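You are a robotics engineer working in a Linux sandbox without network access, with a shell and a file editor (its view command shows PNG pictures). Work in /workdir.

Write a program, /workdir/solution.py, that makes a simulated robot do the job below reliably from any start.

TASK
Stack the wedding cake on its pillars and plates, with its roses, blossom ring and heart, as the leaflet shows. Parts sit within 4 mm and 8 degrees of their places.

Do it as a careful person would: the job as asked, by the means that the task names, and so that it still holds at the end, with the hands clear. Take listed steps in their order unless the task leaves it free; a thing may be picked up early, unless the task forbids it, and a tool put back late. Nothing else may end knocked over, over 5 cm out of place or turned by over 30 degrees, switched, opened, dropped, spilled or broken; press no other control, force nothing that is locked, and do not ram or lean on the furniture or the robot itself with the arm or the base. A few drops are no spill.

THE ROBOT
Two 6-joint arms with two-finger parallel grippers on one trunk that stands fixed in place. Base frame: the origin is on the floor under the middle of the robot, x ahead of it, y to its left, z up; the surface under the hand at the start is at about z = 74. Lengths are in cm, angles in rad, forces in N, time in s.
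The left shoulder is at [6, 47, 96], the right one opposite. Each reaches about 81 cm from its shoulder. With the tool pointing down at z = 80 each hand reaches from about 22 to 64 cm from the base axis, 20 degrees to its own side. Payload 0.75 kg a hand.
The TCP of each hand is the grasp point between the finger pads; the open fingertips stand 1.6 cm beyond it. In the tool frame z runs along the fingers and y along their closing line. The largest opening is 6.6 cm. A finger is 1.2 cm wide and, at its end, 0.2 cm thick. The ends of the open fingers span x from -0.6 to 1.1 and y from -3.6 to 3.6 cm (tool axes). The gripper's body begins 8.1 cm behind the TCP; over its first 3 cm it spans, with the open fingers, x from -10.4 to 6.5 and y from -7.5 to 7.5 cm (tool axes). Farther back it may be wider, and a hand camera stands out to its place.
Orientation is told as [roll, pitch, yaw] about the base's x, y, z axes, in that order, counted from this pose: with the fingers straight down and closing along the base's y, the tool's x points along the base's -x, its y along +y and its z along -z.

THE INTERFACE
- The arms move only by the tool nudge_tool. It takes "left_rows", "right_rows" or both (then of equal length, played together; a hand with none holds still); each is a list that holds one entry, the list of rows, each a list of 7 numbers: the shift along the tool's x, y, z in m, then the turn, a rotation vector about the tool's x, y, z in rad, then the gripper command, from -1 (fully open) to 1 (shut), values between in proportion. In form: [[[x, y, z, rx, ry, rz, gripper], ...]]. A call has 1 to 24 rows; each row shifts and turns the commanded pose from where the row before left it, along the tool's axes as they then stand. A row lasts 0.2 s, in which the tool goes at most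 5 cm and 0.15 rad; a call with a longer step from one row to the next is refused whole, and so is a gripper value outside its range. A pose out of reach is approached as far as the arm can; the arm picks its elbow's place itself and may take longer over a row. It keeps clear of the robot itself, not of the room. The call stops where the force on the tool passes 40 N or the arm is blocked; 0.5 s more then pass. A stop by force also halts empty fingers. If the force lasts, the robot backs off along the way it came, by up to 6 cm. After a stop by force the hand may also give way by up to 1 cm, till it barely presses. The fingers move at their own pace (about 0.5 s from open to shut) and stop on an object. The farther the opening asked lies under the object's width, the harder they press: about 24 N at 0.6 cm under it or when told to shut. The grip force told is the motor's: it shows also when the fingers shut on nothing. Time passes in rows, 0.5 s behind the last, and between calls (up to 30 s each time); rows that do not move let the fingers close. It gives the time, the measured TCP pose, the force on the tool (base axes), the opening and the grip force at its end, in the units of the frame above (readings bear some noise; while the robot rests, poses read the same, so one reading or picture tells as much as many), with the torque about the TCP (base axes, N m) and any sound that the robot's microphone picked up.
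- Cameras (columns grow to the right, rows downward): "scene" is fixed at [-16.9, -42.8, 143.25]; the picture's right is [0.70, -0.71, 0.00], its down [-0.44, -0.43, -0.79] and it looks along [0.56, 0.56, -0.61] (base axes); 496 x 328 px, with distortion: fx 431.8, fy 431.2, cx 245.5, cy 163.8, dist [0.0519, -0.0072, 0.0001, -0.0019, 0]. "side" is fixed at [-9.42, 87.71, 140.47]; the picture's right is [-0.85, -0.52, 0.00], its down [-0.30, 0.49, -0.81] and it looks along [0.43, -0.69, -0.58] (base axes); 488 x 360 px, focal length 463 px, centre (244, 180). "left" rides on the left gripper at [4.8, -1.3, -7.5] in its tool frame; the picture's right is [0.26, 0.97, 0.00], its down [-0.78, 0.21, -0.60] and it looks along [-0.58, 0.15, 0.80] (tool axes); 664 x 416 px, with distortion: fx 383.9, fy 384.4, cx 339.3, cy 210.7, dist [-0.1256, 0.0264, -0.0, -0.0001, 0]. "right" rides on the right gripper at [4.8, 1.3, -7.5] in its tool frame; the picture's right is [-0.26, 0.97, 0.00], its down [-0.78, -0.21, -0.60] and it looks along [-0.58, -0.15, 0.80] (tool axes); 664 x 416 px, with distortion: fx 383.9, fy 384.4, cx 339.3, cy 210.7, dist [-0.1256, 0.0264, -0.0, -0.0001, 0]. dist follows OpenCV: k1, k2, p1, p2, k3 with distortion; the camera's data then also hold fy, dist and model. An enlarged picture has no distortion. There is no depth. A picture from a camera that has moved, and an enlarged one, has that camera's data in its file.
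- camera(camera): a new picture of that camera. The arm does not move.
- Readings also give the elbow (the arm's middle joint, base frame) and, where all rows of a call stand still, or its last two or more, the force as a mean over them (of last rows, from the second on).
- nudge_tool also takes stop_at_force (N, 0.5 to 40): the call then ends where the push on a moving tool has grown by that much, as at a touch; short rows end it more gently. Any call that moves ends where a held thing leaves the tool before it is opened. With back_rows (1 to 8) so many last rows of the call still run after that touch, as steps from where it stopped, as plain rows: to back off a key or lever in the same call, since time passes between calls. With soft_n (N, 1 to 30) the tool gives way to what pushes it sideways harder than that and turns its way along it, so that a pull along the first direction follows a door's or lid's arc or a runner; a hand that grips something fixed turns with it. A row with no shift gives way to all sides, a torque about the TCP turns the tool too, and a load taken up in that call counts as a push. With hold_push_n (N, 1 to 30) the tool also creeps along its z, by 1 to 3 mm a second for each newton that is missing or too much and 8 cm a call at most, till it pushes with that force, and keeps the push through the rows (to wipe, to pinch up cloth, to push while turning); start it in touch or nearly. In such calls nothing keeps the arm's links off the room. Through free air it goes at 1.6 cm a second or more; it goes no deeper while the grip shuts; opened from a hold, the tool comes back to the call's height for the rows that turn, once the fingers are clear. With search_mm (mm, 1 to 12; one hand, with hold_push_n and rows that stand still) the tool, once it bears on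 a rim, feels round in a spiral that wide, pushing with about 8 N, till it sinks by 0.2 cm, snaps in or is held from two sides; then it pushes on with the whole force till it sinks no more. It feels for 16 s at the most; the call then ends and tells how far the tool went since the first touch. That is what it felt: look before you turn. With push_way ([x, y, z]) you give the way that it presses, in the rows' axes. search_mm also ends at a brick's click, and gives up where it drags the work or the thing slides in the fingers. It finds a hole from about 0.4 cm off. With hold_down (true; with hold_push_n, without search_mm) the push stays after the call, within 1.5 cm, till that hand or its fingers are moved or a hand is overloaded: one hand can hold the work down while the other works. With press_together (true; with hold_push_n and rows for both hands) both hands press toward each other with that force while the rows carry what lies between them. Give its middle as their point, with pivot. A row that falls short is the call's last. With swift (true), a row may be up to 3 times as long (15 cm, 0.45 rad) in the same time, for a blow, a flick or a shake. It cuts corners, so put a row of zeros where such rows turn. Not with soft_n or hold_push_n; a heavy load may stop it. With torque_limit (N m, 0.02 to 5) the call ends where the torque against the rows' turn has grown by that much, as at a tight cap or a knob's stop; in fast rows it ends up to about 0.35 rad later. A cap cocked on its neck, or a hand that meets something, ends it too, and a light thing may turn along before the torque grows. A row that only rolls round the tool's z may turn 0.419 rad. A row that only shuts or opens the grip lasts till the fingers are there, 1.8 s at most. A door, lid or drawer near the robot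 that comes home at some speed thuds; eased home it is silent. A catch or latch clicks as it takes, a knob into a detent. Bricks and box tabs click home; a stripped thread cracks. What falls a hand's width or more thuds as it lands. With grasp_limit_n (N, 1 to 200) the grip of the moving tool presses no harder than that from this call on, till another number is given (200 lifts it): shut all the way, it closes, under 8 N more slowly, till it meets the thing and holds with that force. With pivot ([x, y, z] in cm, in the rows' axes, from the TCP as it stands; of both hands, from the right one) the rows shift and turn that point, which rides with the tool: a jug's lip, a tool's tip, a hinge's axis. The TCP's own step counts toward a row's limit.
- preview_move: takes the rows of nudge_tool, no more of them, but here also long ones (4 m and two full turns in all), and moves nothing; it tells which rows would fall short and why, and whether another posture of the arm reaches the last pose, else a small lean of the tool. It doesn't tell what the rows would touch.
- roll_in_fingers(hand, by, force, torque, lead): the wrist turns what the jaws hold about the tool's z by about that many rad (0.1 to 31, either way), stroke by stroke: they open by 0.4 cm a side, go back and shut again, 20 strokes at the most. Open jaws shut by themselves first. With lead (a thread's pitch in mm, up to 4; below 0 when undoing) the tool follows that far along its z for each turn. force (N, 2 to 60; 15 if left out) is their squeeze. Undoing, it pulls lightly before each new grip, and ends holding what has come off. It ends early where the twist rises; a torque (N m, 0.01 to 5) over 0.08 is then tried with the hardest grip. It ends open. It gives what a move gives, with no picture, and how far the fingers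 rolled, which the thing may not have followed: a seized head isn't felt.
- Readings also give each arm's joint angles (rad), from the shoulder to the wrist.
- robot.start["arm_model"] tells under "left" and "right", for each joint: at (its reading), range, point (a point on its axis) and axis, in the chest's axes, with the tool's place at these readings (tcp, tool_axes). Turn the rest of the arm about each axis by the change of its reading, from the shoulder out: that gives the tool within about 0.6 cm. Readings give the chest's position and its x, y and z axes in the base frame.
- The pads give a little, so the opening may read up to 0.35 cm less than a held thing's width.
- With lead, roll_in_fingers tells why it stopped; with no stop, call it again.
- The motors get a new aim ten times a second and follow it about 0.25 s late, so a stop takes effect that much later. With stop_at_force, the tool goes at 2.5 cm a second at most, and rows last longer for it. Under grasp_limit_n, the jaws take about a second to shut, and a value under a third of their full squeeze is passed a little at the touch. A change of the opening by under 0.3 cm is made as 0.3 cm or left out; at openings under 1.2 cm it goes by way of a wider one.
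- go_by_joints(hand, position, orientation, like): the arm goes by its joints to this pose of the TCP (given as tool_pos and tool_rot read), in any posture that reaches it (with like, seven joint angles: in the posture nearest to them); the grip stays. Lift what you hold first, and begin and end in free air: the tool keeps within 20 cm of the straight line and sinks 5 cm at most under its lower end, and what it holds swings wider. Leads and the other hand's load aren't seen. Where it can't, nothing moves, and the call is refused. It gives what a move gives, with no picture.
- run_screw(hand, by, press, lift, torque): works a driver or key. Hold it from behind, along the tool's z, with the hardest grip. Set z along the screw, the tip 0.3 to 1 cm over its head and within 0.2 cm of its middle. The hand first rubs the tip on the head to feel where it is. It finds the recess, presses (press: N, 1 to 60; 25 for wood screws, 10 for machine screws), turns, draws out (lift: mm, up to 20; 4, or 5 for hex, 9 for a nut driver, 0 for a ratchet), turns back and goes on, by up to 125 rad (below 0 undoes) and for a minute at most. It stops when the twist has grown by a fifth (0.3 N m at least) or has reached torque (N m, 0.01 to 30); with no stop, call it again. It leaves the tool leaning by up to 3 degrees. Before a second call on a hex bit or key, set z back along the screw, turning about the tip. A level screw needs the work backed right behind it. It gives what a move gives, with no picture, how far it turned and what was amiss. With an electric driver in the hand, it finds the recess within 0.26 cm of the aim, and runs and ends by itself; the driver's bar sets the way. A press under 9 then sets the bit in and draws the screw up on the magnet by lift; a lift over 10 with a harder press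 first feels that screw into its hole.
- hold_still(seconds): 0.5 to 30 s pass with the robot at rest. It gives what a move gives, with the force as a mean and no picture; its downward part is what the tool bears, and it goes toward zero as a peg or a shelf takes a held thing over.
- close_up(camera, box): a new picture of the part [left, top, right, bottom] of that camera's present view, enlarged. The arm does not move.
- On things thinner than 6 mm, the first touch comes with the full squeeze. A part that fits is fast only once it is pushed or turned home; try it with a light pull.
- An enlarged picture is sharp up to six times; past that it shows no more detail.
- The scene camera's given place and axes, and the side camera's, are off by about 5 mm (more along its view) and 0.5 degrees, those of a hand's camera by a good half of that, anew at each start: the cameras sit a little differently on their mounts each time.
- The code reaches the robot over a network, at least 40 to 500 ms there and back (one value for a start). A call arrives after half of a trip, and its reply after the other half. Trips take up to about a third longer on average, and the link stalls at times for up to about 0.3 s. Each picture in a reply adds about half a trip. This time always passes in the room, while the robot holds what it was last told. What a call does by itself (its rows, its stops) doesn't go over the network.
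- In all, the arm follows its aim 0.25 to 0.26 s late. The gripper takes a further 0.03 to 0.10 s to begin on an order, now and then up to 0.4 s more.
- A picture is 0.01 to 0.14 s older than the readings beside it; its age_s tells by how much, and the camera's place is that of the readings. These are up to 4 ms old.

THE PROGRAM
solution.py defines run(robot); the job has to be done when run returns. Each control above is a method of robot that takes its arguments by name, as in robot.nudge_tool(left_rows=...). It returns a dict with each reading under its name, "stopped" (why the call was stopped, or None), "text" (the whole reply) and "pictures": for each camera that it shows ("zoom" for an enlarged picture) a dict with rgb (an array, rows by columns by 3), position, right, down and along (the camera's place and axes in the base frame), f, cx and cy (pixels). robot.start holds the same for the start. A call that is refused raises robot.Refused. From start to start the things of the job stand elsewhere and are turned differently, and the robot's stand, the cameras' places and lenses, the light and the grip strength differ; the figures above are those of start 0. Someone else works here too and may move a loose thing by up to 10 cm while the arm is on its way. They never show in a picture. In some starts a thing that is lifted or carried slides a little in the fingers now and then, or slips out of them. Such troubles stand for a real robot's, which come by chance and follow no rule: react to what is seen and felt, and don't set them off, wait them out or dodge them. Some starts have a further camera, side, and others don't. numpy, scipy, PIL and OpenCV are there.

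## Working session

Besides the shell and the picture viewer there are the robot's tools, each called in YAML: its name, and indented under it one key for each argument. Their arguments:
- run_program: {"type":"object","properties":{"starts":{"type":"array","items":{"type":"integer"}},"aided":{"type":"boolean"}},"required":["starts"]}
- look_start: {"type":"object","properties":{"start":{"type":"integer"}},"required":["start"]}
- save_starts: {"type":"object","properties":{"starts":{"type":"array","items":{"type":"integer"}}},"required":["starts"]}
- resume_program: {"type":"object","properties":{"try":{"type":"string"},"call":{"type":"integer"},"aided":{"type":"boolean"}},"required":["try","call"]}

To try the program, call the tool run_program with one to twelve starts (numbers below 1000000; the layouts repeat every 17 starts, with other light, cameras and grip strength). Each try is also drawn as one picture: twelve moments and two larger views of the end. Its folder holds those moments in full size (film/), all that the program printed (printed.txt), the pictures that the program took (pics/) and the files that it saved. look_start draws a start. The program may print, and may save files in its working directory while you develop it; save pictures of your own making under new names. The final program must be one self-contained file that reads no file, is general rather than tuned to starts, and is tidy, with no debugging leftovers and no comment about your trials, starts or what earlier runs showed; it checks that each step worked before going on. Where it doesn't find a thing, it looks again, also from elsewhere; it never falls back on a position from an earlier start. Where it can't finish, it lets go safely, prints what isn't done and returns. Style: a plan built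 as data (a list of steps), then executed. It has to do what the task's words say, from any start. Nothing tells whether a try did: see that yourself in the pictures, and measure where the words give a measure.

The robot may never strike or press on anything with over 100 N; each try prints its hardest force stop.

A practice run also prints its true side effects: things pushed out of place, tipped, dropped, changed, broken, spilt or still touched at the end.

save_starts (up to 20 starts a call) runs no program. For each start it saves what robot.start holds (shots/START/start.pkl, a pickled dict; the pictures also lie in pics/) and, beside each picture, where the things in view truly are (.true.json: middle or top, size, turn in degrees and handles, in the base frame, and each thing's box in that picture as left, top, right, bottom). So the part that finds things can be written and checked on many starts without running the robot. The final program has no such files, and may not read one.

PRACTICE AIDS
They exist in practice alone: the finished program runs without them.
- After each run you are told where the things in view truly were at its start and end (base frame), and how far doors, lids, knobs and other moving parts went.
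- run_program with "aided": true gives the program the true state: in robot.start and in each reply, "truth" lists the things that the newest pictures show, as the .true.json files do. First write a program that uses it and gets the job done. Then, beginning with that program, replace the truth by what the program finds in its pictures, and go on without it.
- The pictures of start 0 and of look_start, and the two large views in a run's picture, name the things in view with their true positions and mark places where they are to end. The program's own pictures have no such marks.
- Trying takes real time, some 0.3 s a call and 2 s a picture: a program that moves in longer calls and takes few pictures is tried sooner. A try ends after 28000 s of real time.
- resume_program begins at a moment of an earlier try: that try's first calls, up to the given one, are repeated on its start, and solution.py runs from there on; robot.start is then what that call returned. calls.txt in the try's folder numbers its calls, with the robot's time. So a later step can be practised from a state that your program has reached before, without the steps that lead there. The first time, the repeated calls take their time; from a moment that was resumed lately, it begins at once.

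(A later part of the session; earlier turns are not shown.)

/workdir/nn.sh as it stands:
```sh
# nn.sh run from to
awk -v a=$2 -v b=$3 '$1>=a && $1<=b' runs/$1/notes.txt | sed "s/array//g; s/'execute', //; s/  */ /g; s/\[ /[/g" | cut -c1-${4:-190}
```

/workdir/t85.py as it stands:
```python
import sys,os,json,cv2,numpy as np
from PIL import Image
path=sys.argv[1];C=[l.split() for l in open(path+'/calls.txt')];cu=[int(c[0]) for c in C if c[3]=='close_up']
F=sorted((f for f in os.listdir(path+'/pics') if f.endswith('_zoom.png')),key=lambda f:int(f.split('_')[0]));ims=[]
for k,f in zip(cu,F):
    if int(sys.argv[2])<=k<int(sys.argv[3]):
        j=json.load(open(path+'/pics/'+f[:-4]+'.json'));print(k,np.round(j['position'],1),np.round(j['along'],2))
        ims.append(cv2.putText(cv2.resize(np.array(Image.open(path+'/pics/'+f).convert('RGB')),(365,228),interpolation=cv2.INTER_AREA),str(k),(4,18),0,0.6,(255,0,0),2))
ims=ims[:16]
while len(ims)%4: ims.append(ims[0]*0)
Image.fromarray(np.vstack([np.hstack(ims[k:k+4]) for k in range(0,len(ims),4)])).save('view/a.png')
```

```bash
cd /workdir && cat src/c_shapes.py src/e_room.py
```

```text
# ---------------------------------------------------------------- the parts, the room and the grippers

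STEM = 1.14
PLATE_FEET, PLATE_FACE = 0.77, 1.06
HEIGHT = {"long": 6.2, "short": 4.6, "large": 3.4, "small": 3.4, "pink": 3.1, "red": 3.6, "ring": 1.3, "heart": 5.05,
          "bottom": 8.3, "middle": 6.4, "top": 5.8}
ICING = {"bottom": 6.51, "middle": 4.58, "top": 3.9}
CUPS, CUP_RIM = circle(7.23, 4), 7.7
PEGS = {"bottom": circle(5.25, 4, np.pi / 4), "middle": circle(3.85, 4, np.pi / 4)}
TRAY_HALF, TRAY_CUP_RIM = np.array([12.5, 13.0]), 0.8 + 1.2
TRAY_CUPS = {"left": np.array([[-8.3, -10.1], [-2.7, -10.1], [-2.7, -4.9]]),
             "right": np.array([[-8.3, 10.1], [-2.7, 10.1], [-2.7, 4.9], [-8.3, 4.9]])}
TRAY_PEGS = {hand: np.array([[x, -SIDE[hand] * y] for x in (2.5, 7.5) for y in (4.9, 10.1)]) for hand in HANDS}
LEAFLET_HALF = 22.2


def square(half):
    return oblong(-half, half, -half, half)


def peg(at, z, paint):
    return lathe([(0.42, z), (0.42, z + 0.65), (0.31, z + 0.94)], paint, at, 16, creases=[0])


def tier(kind, radius, base, ribbon, extras=(), marks=()):
    top, count = ICING[kind], int(24 + 2 * radius)
    icing = [(radius, ribbon), (radius, top - 0.5), (radius - 0.04, top - 0.3), (radius - 0.15, top - 0.15),
             (radius - 0.3, top - 0.04), (radius - 0.5, top)]
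    return Shape([lathe([(0.79, top), (0.79, HEIGHT[kind])], "green"),
                  lathe(icing, "white", count=count, weight=0.15, creases=[], step=0.6),
                  lathe([(radius + 0.25, base), (radius + 0.25, ribbon)], "pink", count=count, weight=0.3, step=0.6),
                  *(peg(at, top, "gold") for at in PEGS.get(kind, ())), *extras],
                 [mark(circle(0.38, 16), HEIGHT[kind], 1, "green"), *marks])


def pillar(length):
    return Shape([lathe([(0.99, 0), (0.99, 0.27)], "white", creases=[0]),
                  lathe([(0.99, length - 0.27), (0.99, length)], "white", creases=[1]),
                  lathe([(0.87, 0.27), (0.87, length - 0.27)], "white", creases=[], weight=0.5)],
                 [mark(circle(0.58, 16), 0, -1, "white"), mark(circle(0.58, 16), length, 1, "white")])


def plate(radius, feet):
    post = [ring_at(square(half), z) for half, z in ((0.71, PLATE_FACE), (0.71, 2.97), (0.51, 3.4))]
    return Shape([lathe([(radius, PLATE_FEET), (radius, PLATE_FACE)], "white", count=48, weight=0.3, step=0.5),
                  Solid(post, "white"),
                  *(lathe([(0.19, 0), (0.42, 0.29), (0.42, PLATE_FEET)], "white", at, 16, creases=[]) for at in feet)])


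def stem(paint):
    return lathe([(0.1, 0), (0.2, 0.32), (0.2, STEM)], paint, count=12, creases=[], weight=2, step=0.1)


def rose(paint, bloom):
    return Shape([stem("green"), lathe([(0.66, STEM), (0.66, STEM + 0.3)], "green", creases=[0]),
                  lathe(bloom, paint, creases=[], weight=0.2)])


def heart(paint):
    angles = np.linspace(-0.51, 2.55, 12)
    x, z = np.vstack([[0, 1.72], np.c_[0.89 + 1.07 * np.cos(angles), 4.01 + 1.07 * np.sin(angles)]]).T
    lobes = []
    for side in (1, -1):
        lobe = Solid([np.c_[side * x, np.full(len(x), side * y), z] for y in (0.29, -0.29)], paint, weight=0.6)
        lobe.edges = lobe.edges[side * lobe.edges[:, 0] > 0.1]
        lobes.append(lobe)
    return Shape([stem("gold"), lathe([(0.67, STEM), (0.67, STEM + 0.23)], "gold", creases=[]), *lobes])


def tray(hand):
    x, y = TRAY_HALF
    return Shape([block(-x, x, -y, y, 0, 0.8, "purple", step=0.7, creases=[1], weight=0.5),
                  *(lathe([(0.67, 0.8), (0.67, TRAY_CUP_RIM)], "purple", at, 12, weight=0) for at in TRAY_CUPS[hand]),
                  *(lathe([(0.42, 0.8), (0.42, 1.74)], "purple", at, 8, weight=0) for at in TRAY_PEGS[hand])])


def finger(side):
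    """One finger in the tool frame, with the jaws shut."""
    def mirrored(*rings):
        return (np.array(rings) * [1, side, 1])[:, ::side]

    root = ring_at(np.array([[-2.18, 0.55], [1.53, 0.55], [1.89, 2.6], [-2.28, 2.6]]), -3.9)
    blade = Solid(mirrored(root, ring_at(oblong(-0.19, 0.81, 0.01, 0.14), 1.6)), "dark", step=0.15)
    blade.edges[:, 12] = 0
    blade.edges = blade.edges[blade.edges[:, 2] > -2.2]
    x, z = (circle(1.2, 12) + [1.45, -5.15]).T
    knuckle = mirrored(*(np.c_[x, np.full(12, y), z] for y in (2.65, 0.74)))
    heel = mirrored(ring_at(oblong(-3.0, 1.6, 0.8, 2.8), -8.1), ring_at(oblong(-2.3, 1.6, 0.55, 2.7), -3.9))
    return Shape([blade, Solid(knuckle, "dark", weight=0), Solid(heel, "dark", weight=0)])


def blocks(*sizes):
    """A shape that only takes up room and hides things."""
    return Shape([block(*size, "dark", weight=0, step=100) for size in sizes])


TIER_HOLE = mark(square(0.74), 0, -1, "white", 3)
SHAPES = {
    "bottom": tier("bottom", 8.8, 1.0, 2.02,
                   [lathe([(11.2, 0), (11.2, 1.0)], "gold", count=48, weight=0.3, step=0.8),
                    *(lathe([(0.67, ICING["bottom"]), (0.67, CUP_RIM)], "green", at) for at in CUPS)],
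                   [mark(circle(0.39, 16) + at, CUP_RIM, 1, "green") for at in CUPS]),
    "middle": tier("middle", 5.97, 0, 1.09, marks=[TIER_HOLE]),
    "top": tier("top", 3.9, 0, 1.0, marks=[TIER_HOLE]),
    "long": pillar(HEIGHT["long"]),
    "short": pillar(HEIGHT["short"]),
    "large": plate(7.18, PEGS["bottom"]),
    "small": plate(5.15, PEGS["middle"]),
    "pink": rose("pink", [(0.68, 1.34), (1.09, 1.9), (1.33, 2.69), (0.7, 3.0)]),
    "red": rose("red", [(0.79, 1.34), (1.35, 2.07), (1.58, 2.98), (0.85, 3.5)]),
    "ring": Hoop([lathe([(1.88, 0), (1.88, 0.85)], "green", count=24, creases=[0], weight=0.5),
                  lathe([(1.95, 0.85), (1.95, 1.1), (1.1, HEIGHT["ring"] - 0.01)], "pink", weight=0)],
                 [mark(circle(1.05, 20), 0, -1, "dark"), mark(circle(0.86, 20), HEIGHT["ring"], 1, "dark", 2)], 0.76),
    "heart": heart("polished"),
    "left tray": tray("left"),
    "right tray": tray("right"),
    "leaflet": Shape([Solid([ring_at(oblong(x, x + 0.3, -LEAFLET_HALF, LEAFLET_HALF), z)
                             for x, z in ((0, 0.1), (15.25, 26.5))], "white", step=1.0),
                      Solid([ring_at(oblong(x, 15.4, -LEAFLET_HALF - 1.5, LEAFLET_HALF + 1.5), z)
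                             for x, z in ((0.4, 0.2), (15.3, 26))], "white", weight=0, step=100)]),
    "finger+": finger(1),
    "finger-": finger(-1),
    "hand": blocks((-2.2, 2.2, -7.5, 7.5, -10.5, -7.5), (-3.4, 3.4, -3, 3, -22, -8.5),
                   (-10.4, -3.4, -2.3, 2.3, -13, -9.3), (2.2, 6.5, -2.3, 2.3, -9.5, -7.3)),
    "link": blocks((-3.2, 3.2, -3.2, 3.2, -3, 33)),
    "stand": Shape([block(-25, 18.1, -62, 62, 70, 83, "dark", weight=0, step=100),
                    *(lathe([(11, 83), (11, 90), (7, 100)], "dark", at[:2], 12, weight=0) for at in SHOULDER.values())]),
}


# ---------------------------------------------------------------- clearance, routes and viewpoints

def skin(solid, step):
    """Points all over a solid that is lofted between two four-cornered rings."""
    def shares(one, two):
        return np.linspace(0, 1, int(np.ceil(np.linalg.norm(two - one, axis=-1).max() / step)) + 1)

    low, high = solid.rings
    points = []
    for share in shares(low, high):
        a, b, c, d = low + share * (high - low)
        u, v = shares(a, b)[:, None, None], shares(a, d)[:, None]
        sheet = (1 - v) * (a + u * (b - a)) + v * (d + u * (c - d))
        points += [sheet.reshape(-1, 3)] if share in (0, 1) else [sheet[0], sheet[-1], sheet[1:-1, 0], sheet[1:-1, -1]]
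    return np.vstack(points)


def gripper_skin():
    """Rows of: a point of the shut gripper, how it moves with the opening, and the room that it wants."""
    blade, knuckle, heel = SHAPES["finger+"].solids
    finger_points = np.vstack([skin(blade, 0.7), knuckle.rings[:, ::2].reshape(-1, 3), skin(heel, 1.7)])
    body = np.vstack([skin(solid, 2.3) for solid in SHAPES["hand"].solids])
    points = np.vstack([finger_points, finger_points * [1, -1, 1], body])
    travel = np.r_[np.full(len(finger_points), 0.5), np.full(len(finger_points), -0.5), np.zeros(len(body))]
    return np.c_[points, travel, 0.5 * ramp(points[:, 2], 0, -9)]


GRIPPER_SKIN = gripper_skin()
FAR = 2.5
MARGINS = (1.7, 1.0, 0.5), (4.5, 3.5, 2.5), (7.0, 5.5)  # for a route, and for wider ones where the robot balks at it
REST = np.array([-0.15, -0.2, 1.75, 0.0, 1.35, 0.0])
ALOFT = np.array([-0.1, 1.15, 0.0, 1.45])
DETOURS = np.array([  # up, toward the shoulder, back along the fingers
    (3, 0, 0), (7, 0, 0), (6, 5, 0), (13, 0, 0), (12, 8, 0), (20, 4, 0), (20, 14, 0), (3, 12, 0), (28, 10, 0),
    (1, 0, 5), (4, 0, 10)])


def arm_points(hand, tools):
    """The elbow and the wrist for these tool poses."""
    q = np.nan_to_num(joints_for(hand, tools))
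    elbow = SHOULDER[hand] + about(2, -SIDE[hand] * q[..., 0]) @ about(1, q[..., 1]) @ UPPER_ARM
    return elbow, tools[..., :3, 3] - WRIST_TO_TCP * tools[..., :3, 2]


def gripper_bodies(tool, opening):
    return [(SHAPES["hand"], tool), *((finger.shape, tool @ finger.pose) for finger in fingers_of(None, opening))]


def arm_bodies(hand, tool, opening):
    elbow, wrist = arm_points(hand, tool)
    return [*gripper_bodies(tool, opening), (SHAPES["link"], pointing(elbow, wrist - elbow)),
            (SHAPES["link"], pointing(SHOULDER[hand], elbow - SHOULDER[hand]))]


class Room:
    """The table, the robot's stand and some bodies, each given as a shape and its pose."""

    def __init__(self, bodies):
        self.bodies = []
        for shape, pose in [(SHAPES["stand"], frame()), *bodies]:
            corners = carry(pose, shape.corners)
            self.bodies.append((shape, inverse(pose), corners.min(0), corners.max(0)))

    def gaps(self, points, far=FAR):
        x, y, z = columns = np.ascontiguousarray(points.reshape(-1, 3).T, np.float32)
        gaps = np.minimum(z - TABLE, far)
        least, most = columns.min(1) - far, columns.max(1) + far
        for shape, back, low, high in self.bodies:
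            if (low < most).all() and (high > least).all():
                low, high = np.float32(low - far), np.float32(high + far)
                near = np.flatnonzero((z < high[2]) & (z > low[2]) & (x > low[0]) & (x < high[0])
                                      & (y > low[1]) & (y < high[1]))
                if len(near):
                    gaps[near] = np.minimum(gaps[near], shape.distance(carry(back, columns[:, near].T), far))
        return gaps.reshape(points.shape[:-1])

    def clearance(self, hand, tools, opening, load=None, far=FAR):
        """The room to spare around an arm, and what it holds, at each of these tool poses."""
        points = GRIPPER_SKIN[:, :3] + np.outer(GRIPPER_SKIN[:, 3], [0, opening, 0])
        spare = (self.gaps(carry(tools, points), far + 0.5) - GRIPPER_SKIN[:, 4]).min(-1)
        elbow, wrist = arm_points(hand, tools)
        forearm = wrist[..., None, :] + np.linspace(0, 1, 7)[:, None] * (elbow - wrist)[..., None, :]
        spare = np.minimum(spare, self.gaps(forearm, far + 4).min(-1) - 4)
        if load is not None:
            spare = np.minimum(spare, self.gaps(carry(tools @ load.pose, load.shape.skin), far).min(-1))
        return spare

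    def in_sight(self, eyes, points):
        """Whether each point can be seen from each eye."""
        towards = eyes[:, None] - points
        reach = np.minimum(0.35 * np.arange(1, 17) ** 1.45, np.linalg.norm(towards, axis=-1, keepdims=True) - 3)
        return self.gaps(points[:, None] + unit(towards)[..., None, :] * reach[..., None], 0.1).min(-1) > 0


def awkwardness(q, care=1.0):
    """Zero for an easy posture, growing toward the joints' limits and the arm's singular postures.

    In a stretched arm the joints' friction reads as a force that can stop a move.
    """
    spare = np.minimum(q - JOINT_LOW, JOINT_HIGH - q).min(-1)
    spare = np.minimum.reduce([spare - 0.08 * care, q[..., 2] - 0.5 * care, q[..., 4] - 0.22 * care])
    return np.where(spare > 0, ramp(spare, 0.35, 0) ** 2 + 1.5 * ramp(q[..., 2], 0.9, 0.55) ** 2, np.inf)


def first_fit(costs, test, batch=24, most=720):
    """The index with the least cost after adding test(indices), which is slow and never below zero."""
    order = np.argsort(costs)[:min(most, np.isfinite(costs).sum())]
    best, least = None, np.inf
    for start in range(0, len(order), batch):
        some = order[start:start + batch]
        if costs[some[0]] >= least:
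            break
        total = costs[some] + test(some)
        if total.min() < least:
            best, least = some[total.argmin()], total.min()
    return best


def gazes(arm, target, distances, elevations, rolls=(0.0, 0.7, -0.7, np.pi), aims=(0.3, 0.6), headings=24):
    """Tool poses from which the hand's camera looks at the target."""
    heading, distance, elevation, roll, aim = (grid.ravel() for grid in np.meshgrid(
        np.arange(headings) * 2 * np.pi / headings, distances, np.radians(elevations), rolls, aims))
    sight = tool_turn(heading, np.pi / 2 - elevation, roll)
    turn = sight @ about(1, aim)
    tools = frame(target - sight[:, :, 2] * distance[:, None] - turn @ arm.calibration.mount()[:3, 3], turn)
    return tools[np.isfinite(awkwardness(arm.calibration.joints(tools)))]


def sight_lines(arm, tools, points):
    """For each tool pose and point, the direction toward it over the distance; zero where the camera misses it."""
    cameras = tools @ arm.calibration.mount()
    local = carry(inverse(cameras), points)
    u, v = (local[..., k] / local[..., 2].clip(1e-3) for k in (0, 1))
    column, row = (np.round((flat + 1) * 20).astype(int).clip(0, 40) for flat in (u, v))
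    towards = points - cameras[:, None, :3, 3]
    return towards / (towards ** 2).sum(-1, keepdims=True) * arm.field_of_view()[row, column][..., None]


def insight(lines):
    """What sight lines tell about where their points are, as information matrices."""
    return (lines ** 2).sum(-1)[..., None, None] * np.eye(3) - lines[..., :, None] * lines[..., None, :]


def best_gaze(arm, room, screens, tools, points, known):
    """The tool pose with a clear way in the room that, past the screens, tells most about the points; and that."""
    def gain(lines):
        squares = (np.swapaxes(lines, 0, 1) @ axes) ** 2
        grown = sizes[:, None] + squares.sum(-1, keepdims=True)
        return np.log((grown / sizes[:, None]).prod(-1) * (1 - (squares / grown).sum(-1))).mean(0)

    def test(some):
        open_lines = lines[some] * screens.in_sight(carry(tools[some], eye[None])[:, 0], points)[..., None]
        spare = room.clearance(arm.hand, tools[some], arm.opening)
        return np.where(spare > 1.8, gains[some] - gain(open_lines), np.inf)

    eye, q = arm.calibration.mount()[:3, 3], arm.calibration.joints(tools)
    (sizes, axes), lines = np.linalg.eigh(known), sight_lines(arm, tools, points)
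    gains = gain(lines)
    costs = 0.01 * (abs(q - arm.q) * [3, 3, 2, 1, 1, 1]).max(1) + 0.1 * awkwardness(q) - gains
    for _ in range(8):
        best = first_fit(costs, test)
        if best is None:
            break
        if find_route(arm, room, REST, q[best], margins=[1.7]) is not None:
            shown = screens.in_sight(carry(tools[best], eye)[None], points)[0]
            return tools[best], insight(lines[best] * shown[:, None])
        costs[np.linalg.norm(tools - tools[best], axis=(1, 2)) < 6] = np.inf
    return None, 0.0


def leg(arm, start, end, straight):
    """Closely spaced joint readings from one posture to another, by the joints or along a line."""
    one, two = arm.calibration.tool(start), arm.calibration.tool(end)
    twist = twist_between(one, two)
    count = int(max(np.linalg.norm(twist[:3]) / 1.5, abs(end - start).max() / 0.06)) + 1
    shares = np.arange(1, count + 1)[:, None] / count
    if not straight:
        return start + shares * (end - start)
    path = np.array([arm.calibration.joints(twisted(one, share * twist)) for share in shares[:-1]] + [end])
    smooth = abs(np.diff(np.vstack([start, path]), axis=0)).max() < 0.25
    return path if smooth and np.isfinite(awkwardness(path[:-1])).all() else None


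def paced(path, speed):
    """Every so many readings of a path, starting and ending gently."""
    count = int(np.ceil(len(path) / speed)) + 2
    steps = np.minimum(np.arange(1, count + 1), np.arange(count, 0, -1)).clip(None, 2.5)
    marks = np.cumsum(steps) / steps.sum() * len(path) - 1
    return np.array([np.interp(marks, np.arange(len(path)), angles) for angles in path.T]).T


def find_route(arm, room, start, goal, margins=MARGINS[0]):
    """A clear way between two postures, as a list of joint readings, or None. What is held stays level if it can."""
    def raised(tool):
        ways = np.array([UP, unit((SHOULDER[arm.hand] - tool[:3, 3]) * [1, 1, 0]), -tool[:3, 2]])
        vias = [arm.calibration.joints(shifted(tool, shift)) for shift in DETOURS @ ways]
        return [[]] + [[via] for via in vias if np.isfinite(awkwardness(via))]

    def passage(one, two, straight):
        """A leg and the least room along it; near the ends, less is wanted."""
        key = (one.tobytes(), two.tobytes(), straight)
        if key not in tried:
            path, least = leg(arm, one, two, straight), -np.inf
            if path is not None:
                tools = np.array([arm.calibration.tool(q) for q in path])
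                away = np.linalg.norm(tools[:, None, :3, 3] - ends[:, :3, 3], axis=-1)
                spare = room.clearance(arm.hand, tools, arm.opening, arm.held, far)
                least = spare[spare < (at_ends - 0.15 + 0.25 * (away - 1).clip(0)).min(1)].min(initial=np.inf)
            tried[key] = path, least
        return tried[key]

    ends, far = np.array([arm.calibration.tool(start), arm.calibration.tool(goal)]), max(FAR, margins[0] + 0.1)
    at_ends, tried = room.clearance(arm.hand, ends, arm.opening, arm.held, far), {}
    overhead = [np.r_[q[0], ALOFT, q[5]] for q in (start, goal)]
    ways = [[start, *first, *between, *last, goal] for first in raised(ends[0]) for last in raised(ends[1])
            for between in ([], [REST], overhead)]
    ways.sort(key=lambda way: (abs(np.diff(way, axis=0)) * [3, 3, 2, 1, 1, 1]).max(1).sum() + 0.05 * len(way))
    for margin, straight, way in itertools.product(margins, (True, False) if arm.held else (False,), ways):
        if all(passage(one, two, straight)[1] >= margin for one, two in zip(way, way[1:])):
            return np.vstack([passage(one, two, straight)[0] for one, two in zip(way, way[1:])])
    return None
```

```bash
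cd /workdir && cat t97.py t99.py t82.py dl.py; grep -n "INJECT drop\|FOUND\|STOP\|TROUBLE" runs/033_start1075/notes.txt | cut -c1-170 | head -20; echo; grep -n "INJECT drop\|FOUND\|STOP\|TROUBLE" runs/033_start1070/notes.txt | cut -c1-170 | head
```

```text
from dl import *
import core
def setup(path,k):
    views,things,scene,loose,kw=getfit(path,k);fit(views,things,scene,loose,**kw);return views,list(scene)
if __name__=='__main__':
    views,scene=setup('runs/032_start1066',135)
    box=box_around(np.array([[22,-15,75],[45,8,75.]]))
    vol=Volume(views,*box,0.3,[t for t in scene if 'tray' not in t.kind])
    for m,p in proposals(vol,'heart',floor_under(scene),6): print(round(m,2),carry(p,SHAPES['heart'].centre),round(lean_of(p)*57))
    C=candidates(vol,views,scene,'heart',6)
    for t in C: print(t.middle,round(lean_of(t.pose)*57),'%.2f %.2f like %.2f'%(t.score,t.merit,likeness(t)))
    ims=[]
    for v in views:
        c=v.project(np.array([33.7,-5.5,75.1]))[0];c=c.clip([90,80],v.size-[90,80])
        ims.append(draw(v,sorted(C,key=likeness)[-1:],scene,z=2,box=[*(c-[90,80]),*(c+[90,80])]))
    grid(ims,cols=4)
from dl import *
from t97 import setup
import core,time
views,scene=setup('runs/032_start1070',66)
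print([(t.kind,t.place) for t in scene if t.kind in('heart','large')])
box=box_around(np.array([[22,-16,75],[44,6,75.]]))
vol=Volume(views,*box,0.3,[t for t in scene if 'tray' not in t.kind])
RESTS['large']=[UPRIGHT,turns([12],10),turns([25,40],14)]
t0=time.time();C=candidates(vol,views,scene,'large',3);print(time.time()-t0)
for t in C: print(t.middle,round(lean_of(t.pose)*57),'%.2f %.2f like %.2f'%(t.score,t.merit,likeness(t)))
grid([draw(v,sorted(C,key=likeness)[-1:],scene,z=0.55) for v in views],cols=4)
from dl import *
import glob
P={}
for path in sorted(glob.glob('runs/02[4678]_start*')): P[int(path.split('start')[1])%17]=path
def trial(s,x,y,only=None):
    path=P[s];R=Replay2(path);J=Job(R);things,cal=pickle.load(open(path+'/survey.pkl','rb'))
    J.things=things;J.cake=things[0];J.unknown=[];J.edge=18.1
    c=J.centre;d=np.r_[x-c[0],y-c[1],0]
    for t in things: t.pose=shifted(t.pose,d)
    if only is not None: J.cake.pose=shifted(J.cake.pose,[*only,0])
    for h,a in J.arms.items(): a.calibration,a.balance=cal[h];a.q=REST;a.opening=6.6
    o=[]
    for step in PLAN:
        for _ in J.free_spots(step):
            try:
                h,way=J.choose(step)
                if h.spot is None: o.append('RELAY '+step.kind+str(h.part.place))
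                else:
                    a,p=h.arm,h.part;tool=p.pose@h.grasp;q0=a.calibration.joints(tool@frame([0,0,-STAND_OFF]));a.opening=min(h.width+1.6,6.6)
                    if find_route(a,J.room(a),REST,q0) is None: o.append('NOROUTE0 '+step.kind)
                    p.pose=inverse(h.grasp);p.holder=a.hand;a.held=p;a.opening=h.width;a.q=a.calibration.joints(shifted(tool,3*UP))
                    for n in range(5):
                        hv=J.hover_pose(h,way);q=a.calibration.joints(hv);v=J.vantages(a,way,J.seat(way,h.spot,hv@p.pose))
                        if v: break
                        a.shunned.append(shifted(hv,-(way.depth+HOVER)*UP));o.append('shun '+step.kind)
                    if find_route(a,J.room(a),a.q,q) is None: o.append('NOROUTE1 '+step.kind)
                    if len(v)<2: o.append('onev '+step.kind)
            except Trouble as e:
                o.append('FAIL '+step.kind+' '+str(e)[:40]+str([t.place for t in J.things if t.kind==step.kind and not t.seat][:1]))
                h=None
            for a in J.arms.values(): a.q=REST;a.opening=6.6;a.held=None
            p=h.part if h else next((t for t in J.things if t.kind==step.kind and t.holder),None) or next(t for t in J.things if t.kind==step.kind and not t.seat)
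            spot=h.spot if h and h.spot is not None else J.free_spots(step)[0]
            p.holder=None;p.pose=J.seat(step,spot);p.seat=step,spot
    print(s,(x,y),J.cake.place[:2],o,flush=True)
if __name__=='__main__':
  if sys.argv[1]=='list':
    for s in sorted(P):
        things,cal=pickle.load(open(P[s]+'/survey.pkl','rb'));print(s,things[0].place[:2],np.mean([t.place for t in things if t.kind in TRAYS],0)[:2],end=' | ')
  else:
    G=[(x,y) for x in (33,38,43,48) for y in (-5,0,10,20,25)]
    for k,(x,y) in enumerate(G):
        if k%2==int(sys.argv[1]):
            for s in ((k*3)%17,(k*3+7)%17): trial(s,x+1.5,y)
import pickle,time,sys,os
from PIL import Image
import core
from core import *
np.set_printoptions(precision=2,suppress=True,linewidth=200)
class Replay:
        s.L=pickle.load(open(path+'/log.pkl','rb'));s.start=s.L[0][2];s.k=0
    def __getattr__(s,n):
        def f(**k):
            s.k+=1
            if s.k>=len(s.L): raise EOFError
            assert s.L[s.k][0]==n,(s.k,n,s.L[s.k][0]);return s.L[s.k][2]
        return f
def rawviews(path):
    R=Replay(path);B=Bench(R);V=[]
    for n,k,r in R.L[1:]:
        if n=='close_up':
            a=B.arms[k['camera']];p=r['pictures']['zoom'];a.q=joints_for(a.hand,camera_pose(p)@inverse(a.calibration.given_mount))
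            if a.balance is None: a.balance=white_balance(p['rgb'])
            V.append(View(a.hand,p,{h:e.posture() for h,e in B.arms.items()},a.balance))
        else:
            for a in B.arms.values():
                a.read(r)
                if a.hand+'_rows' in k: a.slack=Slack()
    return B,V,R.start.get('truth')
def draw(view,things,scene=(),z=1,box=None,fingers=False,gamma=1):
    im=(255*(view.image/255)**gamma).astype(np.uint8);x0=y0=0
    if box is not None: x0,y0,x1,y1=[int(b) for b in box];x0=max(x0,0);y0=max(y0,0);im=im[y0:y1,x0:x1]
    im=cv2.resize(im,None,fx=z,fy=z,interpolation=cv2.INTER_CUBIC if z>=1 else cv2.INTER_AREA)
    sc=list(dict.fromkeys([*scene,*things]))
    for t in list(things)+(view.grippers if fingers else []):
        ln=view.outline(t,sc)
        for p in ln.pixels:
            cv2.circle(im,tuple(np.round(((p-[x0,y0]+0.5)*z-0.5)*16).astype(int).tolist()),10,(255,0,0) if t.holder is None else (0,255,255),-1,cv2.LINE_AA,4)
    return im
def grid(ims,out='view/a.png',cols=3):
    H=max(i.shape[0] for i in ims);W=max(i.shape[1] for i in ims);M=np.zeros((H*((len(ims)+cols-1)//cols),W*cols,3),np.uint8)
    for k,i in enumerate(ims): M[k//cols*H:k//cols*H+i.shape[0],k%cols*W:k%cols*W+i.shape[1]]=i
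    Image.fromarray(M).save(out)
def truthpose(t):
    kind={'bot':'bottom','pin':'pink','red':'red','lon':'long','lar':'large','mid':'middle','sho':'short'}[t['name'][:3]]
    return kind,np.array(t['centre']),t
def calib(path):
    B,V,T=rawviews(path);F=[spot_cake(v) for v in V[:-16]];k=[i for i,f in enumerate(F) if f][0]
    B.cake=cake=Thing('bottom',F[k][0]).expect(spread([3,3,0.01],[0.001,0.001,0.1]));B.things=[cake];U={h:[] for h in HANDS}
    for h in HANDS:
        X=[]
        for v in [v for v in V[k+1:] if v.hand==h][:-8]:
            v.refresh();f=spot_cake(v)
            if f: X.append((v,*f[1:]));U[h].append(v)
        calibrate_on_marks(X,cake);fit(U[h],[cake],loose=[cake] if h=='left' else [],calibrate=True,slide=0.9,reach=(0.4,0.3,0.2))
    C=U['left']+U['right'];fit(C,[cake],loose=[cake],calibrate=True)
    S=[v for h in HANDS for v in [v for v in V if v.hand==h][-8:]]
    for v in V: v.refresh()
    return B,C,S,T,k
import gzip,json
def _ts(s,d): s.__dict__.update(d);s.shape=SHAPES[s.kind]
Thing.__setstate__=_ts
def load(path): return pickle.load(gzip.open(path+'/log.pkl.gz'))
def picfile(path,LOG,call):
    F=sorted((f for f in os.listdir(path+'/pics') if f.endswith('_zoom.png')),key=lambda f:int(f.split('_')[0]))
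    return f'{path}/pics/'+F[sum(n=='close_up' for n,_,_ in LOG[:call])]
def getfit(path,k,L=None):
    LOG,FITS=L or load(path);views,things,scene,loose,kw=pickle.loads(FITS[k][1])
    for v in views:
        rgb=np.array(Image.open(picfile(path,LOG,v.call)).convert('RGB'))
        v.image=cv2.convertScaleAbs(cv2.GaussianBlur(rgb.astype(np.float32),(0,0),0.8)*np.float32(v.balance/np.min(v.balance)))
    return views,things,scene,loose,kw
def showfit(path,ks,z=0.6,cols=4,pre=False,last=None,gamma=0.75):
    L=load(path);ims=[]
    for k in ks:
        views,things,scene,loose,kw=getfit(path,k,L)
        if not pre: fit(views,things,scene,loose,**kw)
        ims+=[draw(v,things,scene,z=z,gamma=gamma) for v in (views[-last:] if last else views)]
    grid(ims,cols=cols)
class Replay2:
        s.path=path;s.L=load(path)[0];s.k=0;s.start=s.L[0][2]
        for c,p in s.start['pictures'].items(): p['rgb']=np.zeros(p['rgb'],np.uint8)
    def __getattr__(s,n):
        def f(**k):
            s.k+=1
            if s.k>=len(s.L): raise EOFError
            assert s.L[s.k][0]==n,(s.k,n,s.L[s.k][0]);r=s.L[s.k][2]
            if n=='close_up': r={'pictures':{'zoom':dict(r['pictures']['zoom'],rgb=np.array(Image.open(picfile(s.path,s.L,s.k)).convert('RGB')))}}
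            return r
        return f
def state(path,k=-1,upto=None):
    """Job as it was at fit k, with the arms as read at call upto"""
    R=Replay2(path);L=load(path);J=Job(R);_,cal=pickle.load(open(path+'/survey.pkl','rb'))
    views,things,scene,loose,kw=getfit(path,k,L);fit(views,things,scene,loose,**kw)
    J.things=scene;J.cake=scene[0];J.unknown=[];J.doubt=(0.25,0.007);J.edge=max(18,J.cake.place[0]-20)
    for t in scene:
        if t.seat: t.seat=([s for s in PLAN if s.name==t.seat[0]][0],t.seat[1])
    for h,a in J.arms.items():
        a.calibration,a.balance=cal[h];a.held=next((t for t in scene if t.holder==h),None)
        for n,_,r in L[0][:upto]:
            if h+'_tool_pos' in r: a.read(r)
    return J
216:381 INJECT drop large [31.39  0.26 90.72]
217:381 TROUBLE a part (large) is not where it should be [31.39  0.26 90.72] held ['execute', 'advance', 'place', 'bring', 'travel', 'follow']
222:422 FOUND [('pink', array([33.05, 16.97, 80.55]), 1), ('large', array([31.11,  1.05, 79.83]), 59)] missing []
414:694 STOP None thud
415:694 INJECT drop small [ 29.34  20.14 100.27]
416:694 TROUBLE a part (small) is not where it should be [ 29.34  20.14 100.27] held ['execute', 'advance', 'place', 'bring', 'travel', 'follow']
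418:739 FOUND [('large', array([32.96,  9.69, 85.94]), 0), ('small', array([26.16, 25.32, 76.52]), 25)] missing []
421:744 TROUBLE a part (small) is not where it should be [26.16 25.32 76.52]  ['execute', 'advance', 'pick']
423:789 FOUND [('large', array([32.96,  9.69, 85.94]), 0), ('small', array([26.14, 25.32, 76.57]), 26)] missing []
431:798 TROUBLE a part (small) is not where it should be [26.14 25.32 76.57]  ['execute', 'advance', 'pick']
433:845 FOUND [('large', array([32.96,  9.69, 85.94]), 0), ('small', array([26.16, 25.32, 76.57]), 25)] missing []
441:855 TROUBLE a part (small) is not where it should be [26.16 25.32 76.57]  ['execute', 'advance', 'pick']
443:901 FOUND [('large', array([32.96,  9.69, 85.94]), 0), ('small', array([26.16, 25.33, 76.57]), 26)] missing []
451:911 TROUBLE a part (small) is not where it should be [26.16 25.33 76.57]  ['execute', 'advance', 'pick']
453:957 FOUND [('large', array([32.96,  9.69, 85.94]), 0), ('small', array([26.16, 25.34, 76.55]), 26)] missing []
461:966 TROUBLE a part (small) is not where it should be [26.16 25.34 76.55]  ['execute', 'advance', 'pick']
463:1011 FOUND [('large', array([32.96,  9.69, 85.94]), 0), ('small', array([26.16, 25.34, 76.57]), 25)] missing []
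471:1021 TROUBLE a part (small) is not where it should be [26.16 25.34 76.57]  ['execute', 'advance', 'pick']
473:1066 FOUND [('large', array([32.96,  9.69, 85.94]), 0), ('small', array([26.16, 25.33, 76.56]), 25)] missing []
481:1075 TROUBLE a part (small) is not where it should be [26.16 25.33 76.56]  ['execute', 'advance', 'pick']

222:386 INJECT drop large [ 33.26 -11.21  88.26]
223:386 TROUBLE a part (large) is not where it should be [ 33.26 -11.21  88.26] held ['execute', 'advance', 'place', 'bring', 'travel', 'follow']
234:669 FOUND [('short', array([41.36, -6.18, 74.8 ]), 0), ('short', array([ 41.2 , -11.42,  74.84]), 0)] missing ['large', 'heart']
235:669 TROUBLE a part for the large plate was not found ['execute', 'advance', 'choose']
245:877 FOUND [('short', array([41.39, -6.17, 74.8 ]), 0), ('short', array([ 41.16, -11.35,  74.85]), 1)] missing ['large', 'heart']
246:877 TROUBLE a part for the large plate was not found ['execute', 'advance', 'choose']
256:1127 FOUND [('short', array([41.34, -5.99, 74.77]), 0), ('short', array([ 41.21, -11.41,  74.89]), 0)] missing ['large', 'heart']
257:1127 TROUBLE a part for the large plate was not found ['execute', 'advance', 'choose']
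267:1331 FOUND [('red', array([30.21, 26.59, 74.83]), 0), ('short', array([ 41.18, -11.32,  74.83]), 1)] missing ['large', 'heart']
```

```bash
cd /workdir && for f in runs/02[0-8]_*/notes.txt runs/032_*/notes.txt; do grep -q INJECT $f || grep -H -B3 -A6 "TROUBLE.*held" $f | grep -v "fit#" | cut -c6-200; done; sed -n 1,75p src/a_frames.py
```

```text
020_start32/notes.txt-left_mean force: [-2.94, 0.24, -9.54]
020_start32/notes.txt-left_ft_torque: [-0.1, 0.39, -0.09]
020_start32/notes.txt-left_grippe
020_start32/notes.txt:383 TROUBLE a part (middle) is not where it should be [48.97 40.26 83.01] held ['execute', 'advance', 'pick', 'glide', 'follow', 'send']
020_start32/notes.txt-403 FOUND [('red', array([36.4 , 24.31, 74.77]), 0), ('middle', array([48.47, 40.36, 74.64]), 5)] missing []
020_start32/notes.txt-403 PICK middle left [48.47 40.36 74.64] lean 5 tilt 15  spot 0 gap 1.6
020_start32/notes.txt-407      glide [-0.63 -0.81 -2.4   0.38  0.51 -0.08]
020_start32/notes.txt-408      settle 2 [0.17 0.99 1.92]
028_start85/notes.txt-441      glide [-0.33 -0.07 -0.26 -0.03 -0.2  -0.03]
028_start85/notes.txt-442   shut 1.29
028_start85/notes.txt-443 STOP stopped in row 8 (right hand): the held thing left the tool; the commanded pose is now the measured one None
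028_start85/notes.txt:444 TROUBLE a part (large) is not where it should be [ 33.63 -16.61  80.01] held ['execute', 'advance', 'pick', 'glide', 'follow', 'send']
028_start85/notes.txt-465 FOUND [('short', array([41.63, -4.72, 74.9 ]), 0), ('large', array([ 33.6 , -16.85,  74.91]), 0)] missing []
028_start85/notes.txt-465 PICK large right [ 33.6  -16.85  74.91] lean 0 tilt 42  spot 0 gap 1.6
028_start85/notes.txt-469      glide [-0.81 -0.44 -0.06  0.2   0.09 -0.23]
028_start85/notes.txt-471      settle 3 [-0.14  0.16 -1.53]
032_start1066/notes.txt-349   shut 1.33
032_start1066/notes.txt-350      glide [ 2.14 -0.95  5.28 -0.57 -0.54  0.33]
032_start1066/notes.txt-351 STOP stopped in row 12 (left hand): the held thing left the tool; the commanded pose is now the measured one thud
032_start1066/notes.txt:352 TROUBLE a part (large) is not where it should be [28.69 -6.04 92.32] held ['execute', 'advance', 'place', 'bring', 'travel', 'follow', 'send']
032_start1066/notes.txt-372 FOUND [('large', array([27.53, -8.82, 75.05]), 3), ('heart', array([24.64, -1.83, 76.35]), 97)] missing []
032_start1066/notes.txt-372 PICK large left [27.53 -8.82 75.05] lean 3 tilt 30  spot 0 gap 1.6
032_start1066/notes.txt-376      glide [ 0.2   2.87 -5.39  0.51  0.38 -0.03]
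032_start1066/notes.txt-379      settle 4 [-0.1   0.1  -0.18]
032_start1070/notes.txt-381   shut 1.3
032_start1070/notes.txt-382      glide [-1.43  1.16  1.11  0.2   0.36  0.33]
032_start1070/notes.txt-385 STOP stopped in row 15 (right hand): the held thing left the tool; the commanded pose is now the measured one None
032_start1070/notes.txt:386 TROUBLE a part (large) is not where it should be [33.26 -5.48 90.97] held ['execute', 'advance', 'place', 'bring', 'travel', 'follow', 'send']
032_start1070/notes.txt-421 EVERYWHERE
032_start1070/notes.txt-493 ON CAKE
"""Stacks the wedding cake as its leaflet shows.

Everything is found in the hand cameras' pictures by fitting solid models to their edges. A survey
calibrates both arms on the bottom tier and finds the parts. Each part is then grasped, held over
its place, measured there by both cameras, lowered in, released and checked. Lengths are in cm.
"""
import itertools
from contextlib import suppress
from dataclasses import dataclass, replace

import cv2
import numpy as np
from scipy import ndimage
from scipy.optimize import least_squares, linear_sum_assignment
from scipy.spatial.transform import Rotation

HANDS = ("left", "right")
OTHER = {"left": "right", "right": "left"}
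UP = np.array([0.0, 0.0, 1.0])
TABLE = 74.0
TRAY_TOP = TABLE + 0.8
WIDE_OPEN = 6.6
PAD = np.array([0.3, 0.0, 1.2])


# ---------------------------------------------------------------- frames

def unit(v):
    return v / (np.linalg.norm(v, axis=-1, keepdims=True) + 1e-12)


def cross(a, b):
    return a[..., [1, 2, 0]] * b[..., [2, 0, 1]] - a[..., [2, 0, 1]] * b[..., [1, 2, 0]]


def about(axis, angle):
    """Rotation matrices about the x, y or z axis (0, 1, 2)."""
    c, s = np.cos(angle), np.sin(angle)
    i, j = (axis + 1) % 3, (axis + 2) % 3
    turn = np.zeros(np.shape(angle) + (3, 3))
    turn[..., axis, axis] = 1
    turn[..., i, i] = turn[..., j, j] = c
    turn[..., j, i], turn[..., i, j] = s, -s
    return turn


def frame(place=(0, 0, 0), turn=np.eye(3)):
    place = np.asarray(place, float)
    pose = np.zeros(np.broadcast_shapes(place.shape[:-1], turn.shape[:-2]) + (4, 4))
    pose[..., :3, :3], pose[..., :3, 3], pose[..., 3, 3] = turn, place, 1
    return pose


def standing(place, yaw=0.0):
    return frame(place, about(2, yaw))


def pointing(place, axis):
    """A frame whose z runs along the axis and whose y is level."""
    axis = unit(np.asarray(axis, float))
    return frame(place, about(2, np.arctan2(axis[1], axis[0])) @ about(1, np.arccos(np.clip(axis[2], -1, 1))))


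def inverse(pose):
    back = np.swapaxes(pose[..., :3, :3], -1, -2)
    return frame(-(back @ pose[..., :3, 3:])[..., 0], back)


def carry(pose, points):
    return np.asarray(points, float) @ np.swapaxes(pose[..., :3, :3], -1, -2) + (
        pose[..., None, :3, 3] if np.ndim(points) > 1 else pose[..., :3, 3])


def shifted(pose, shift):
    moved = pose.copy()
```

```bash
cd /workdir && sh nn.sh 033_start1075 381 470 230 | grep -v "glide\|settle" | head -40; python t85.py runs/033_start1075 381 470 >/dev/null; cp view/a.png view/b.png; python t85.py runs/033_start1070 386 440 > /dev/null
```

```text
381 INJECT drop large [31.39 0.26 90.72]
381 TROUBLE a part (large) is not where it should be [31.39 0.26 90.72] held ['advance', 'place', 'bring', 'travel', 'follow']
384 ON CAKE
401 fit#61 6 bot 0.28/176 lon 0.15/97 moved [1.03 0.27 -0.35 -0.13 0.6 0.02] slack [-1.56 0.52 -3.16 -0.31 -0.27 0.14]
401 fit#62 6 bot 0.30/110 lar 0.18/140 moved [0.25 0.27 0.26 0.07 -0.8 0.1 ] slack [-1.54 0.38 -3.5 -0.2 -0.35 0.05]
422 fit#63 7 bot 0.21/227 lef 0.27/27 rig 0.59/114 top 0.55/32 moved [-0.25 0.11 0.45 0.02 -0.19 1.04] slack [0.84 -2.17 -0.32 0.07 0.02 0.17]
422 FOUND [('pink', ([33.05, 16.97, 80.55]), 1), ('large', ([31.11, 1.05, 79.83]), 59)] missing []
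422 PICK large left [31.11 1.05 79.83] lean 59 tilt 42 spot 0 gap 1.6
425 fit#64 1 lar 0.67/19 moved [-0.38 0.46 0.05 -0.26 -0.42 0.27] slack [0.02 -0.03 -0.29 0.02 0.04 -0. ]
429 shut 1.31
438 fit#65 3 bot 0.39/24 lar 0.65/54 moved [-0.37 0.08 0.6 -0.01 -0.08 -0.64] slack [-0.16 -0.05 0.67 0.1 -0.11 0.1 ]
438 fit#66 3 bot 0.37/24 lar 0.68/52 moved [-0.04 -0.03 0.07 0.29 0.01 0.33] slack [-0.1 -0. -0.46 0.08 0.09 0.06]
438 regain 0.68 slid [-0.38 0.2 0.59] [0.28 -0.05 -0.31]
444 fit#67 3 bot 0.37/24 lar 0.74/51 moved [-0.01 -0.05 0.01 0.12 0.04 0.06] slack [-0.29 -0.02 -0.19 0.09 0.05 0.09]
444 observe 0.74 [-1.04 -0.02 12.87 -0.14 -0.09 -0.06]
450 fit#68 3 bot 0.36/25 lar 0.75/51 moved [0. -0.02 0.01 0.05 -0.03 -0.04] slack [-0.5 -0.12 -0.29 0.09 0.06 0.12]
450 observe 0.75 [-0.43 -0.24 12.72 0.06 0.04 -0.3 ]
452 sink 2 False push 5.8 of 8.5
454 fit#69 2 lar 0.77/29 moved [-0.01 -0.01 0.02 0.11 -0.02 0.18] slack [-0.71 -0.06 -0.97 0.09 0.03 0.12]
454 observe 0.77 [-0.11 -1.12 0.71 -0.08 0.05 -0.24]
458 fit#70 2 lar 0.75/39 moved [-0.16 0.06 -0.29 0.11 -0.05 1.02] slack [-0.7 -0.11 -0.93 0.13 0.01 0.13]
458 CHECK True 0.75 [-0.18 -1.13 0.41 0.03 0. 0.75]
458 PICK middle left [38.64 47.97 74.84] lean 0 tilt 15 spot 0 gap 1.6
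460 fit#71 1 mid 0.73/20 moved [-0.17 -0.19 -0.04 0.04 0.21 -0.09] slack [0.01 0.01 0.25 -0. -0.02 0. ]
465 shut 1.48
```

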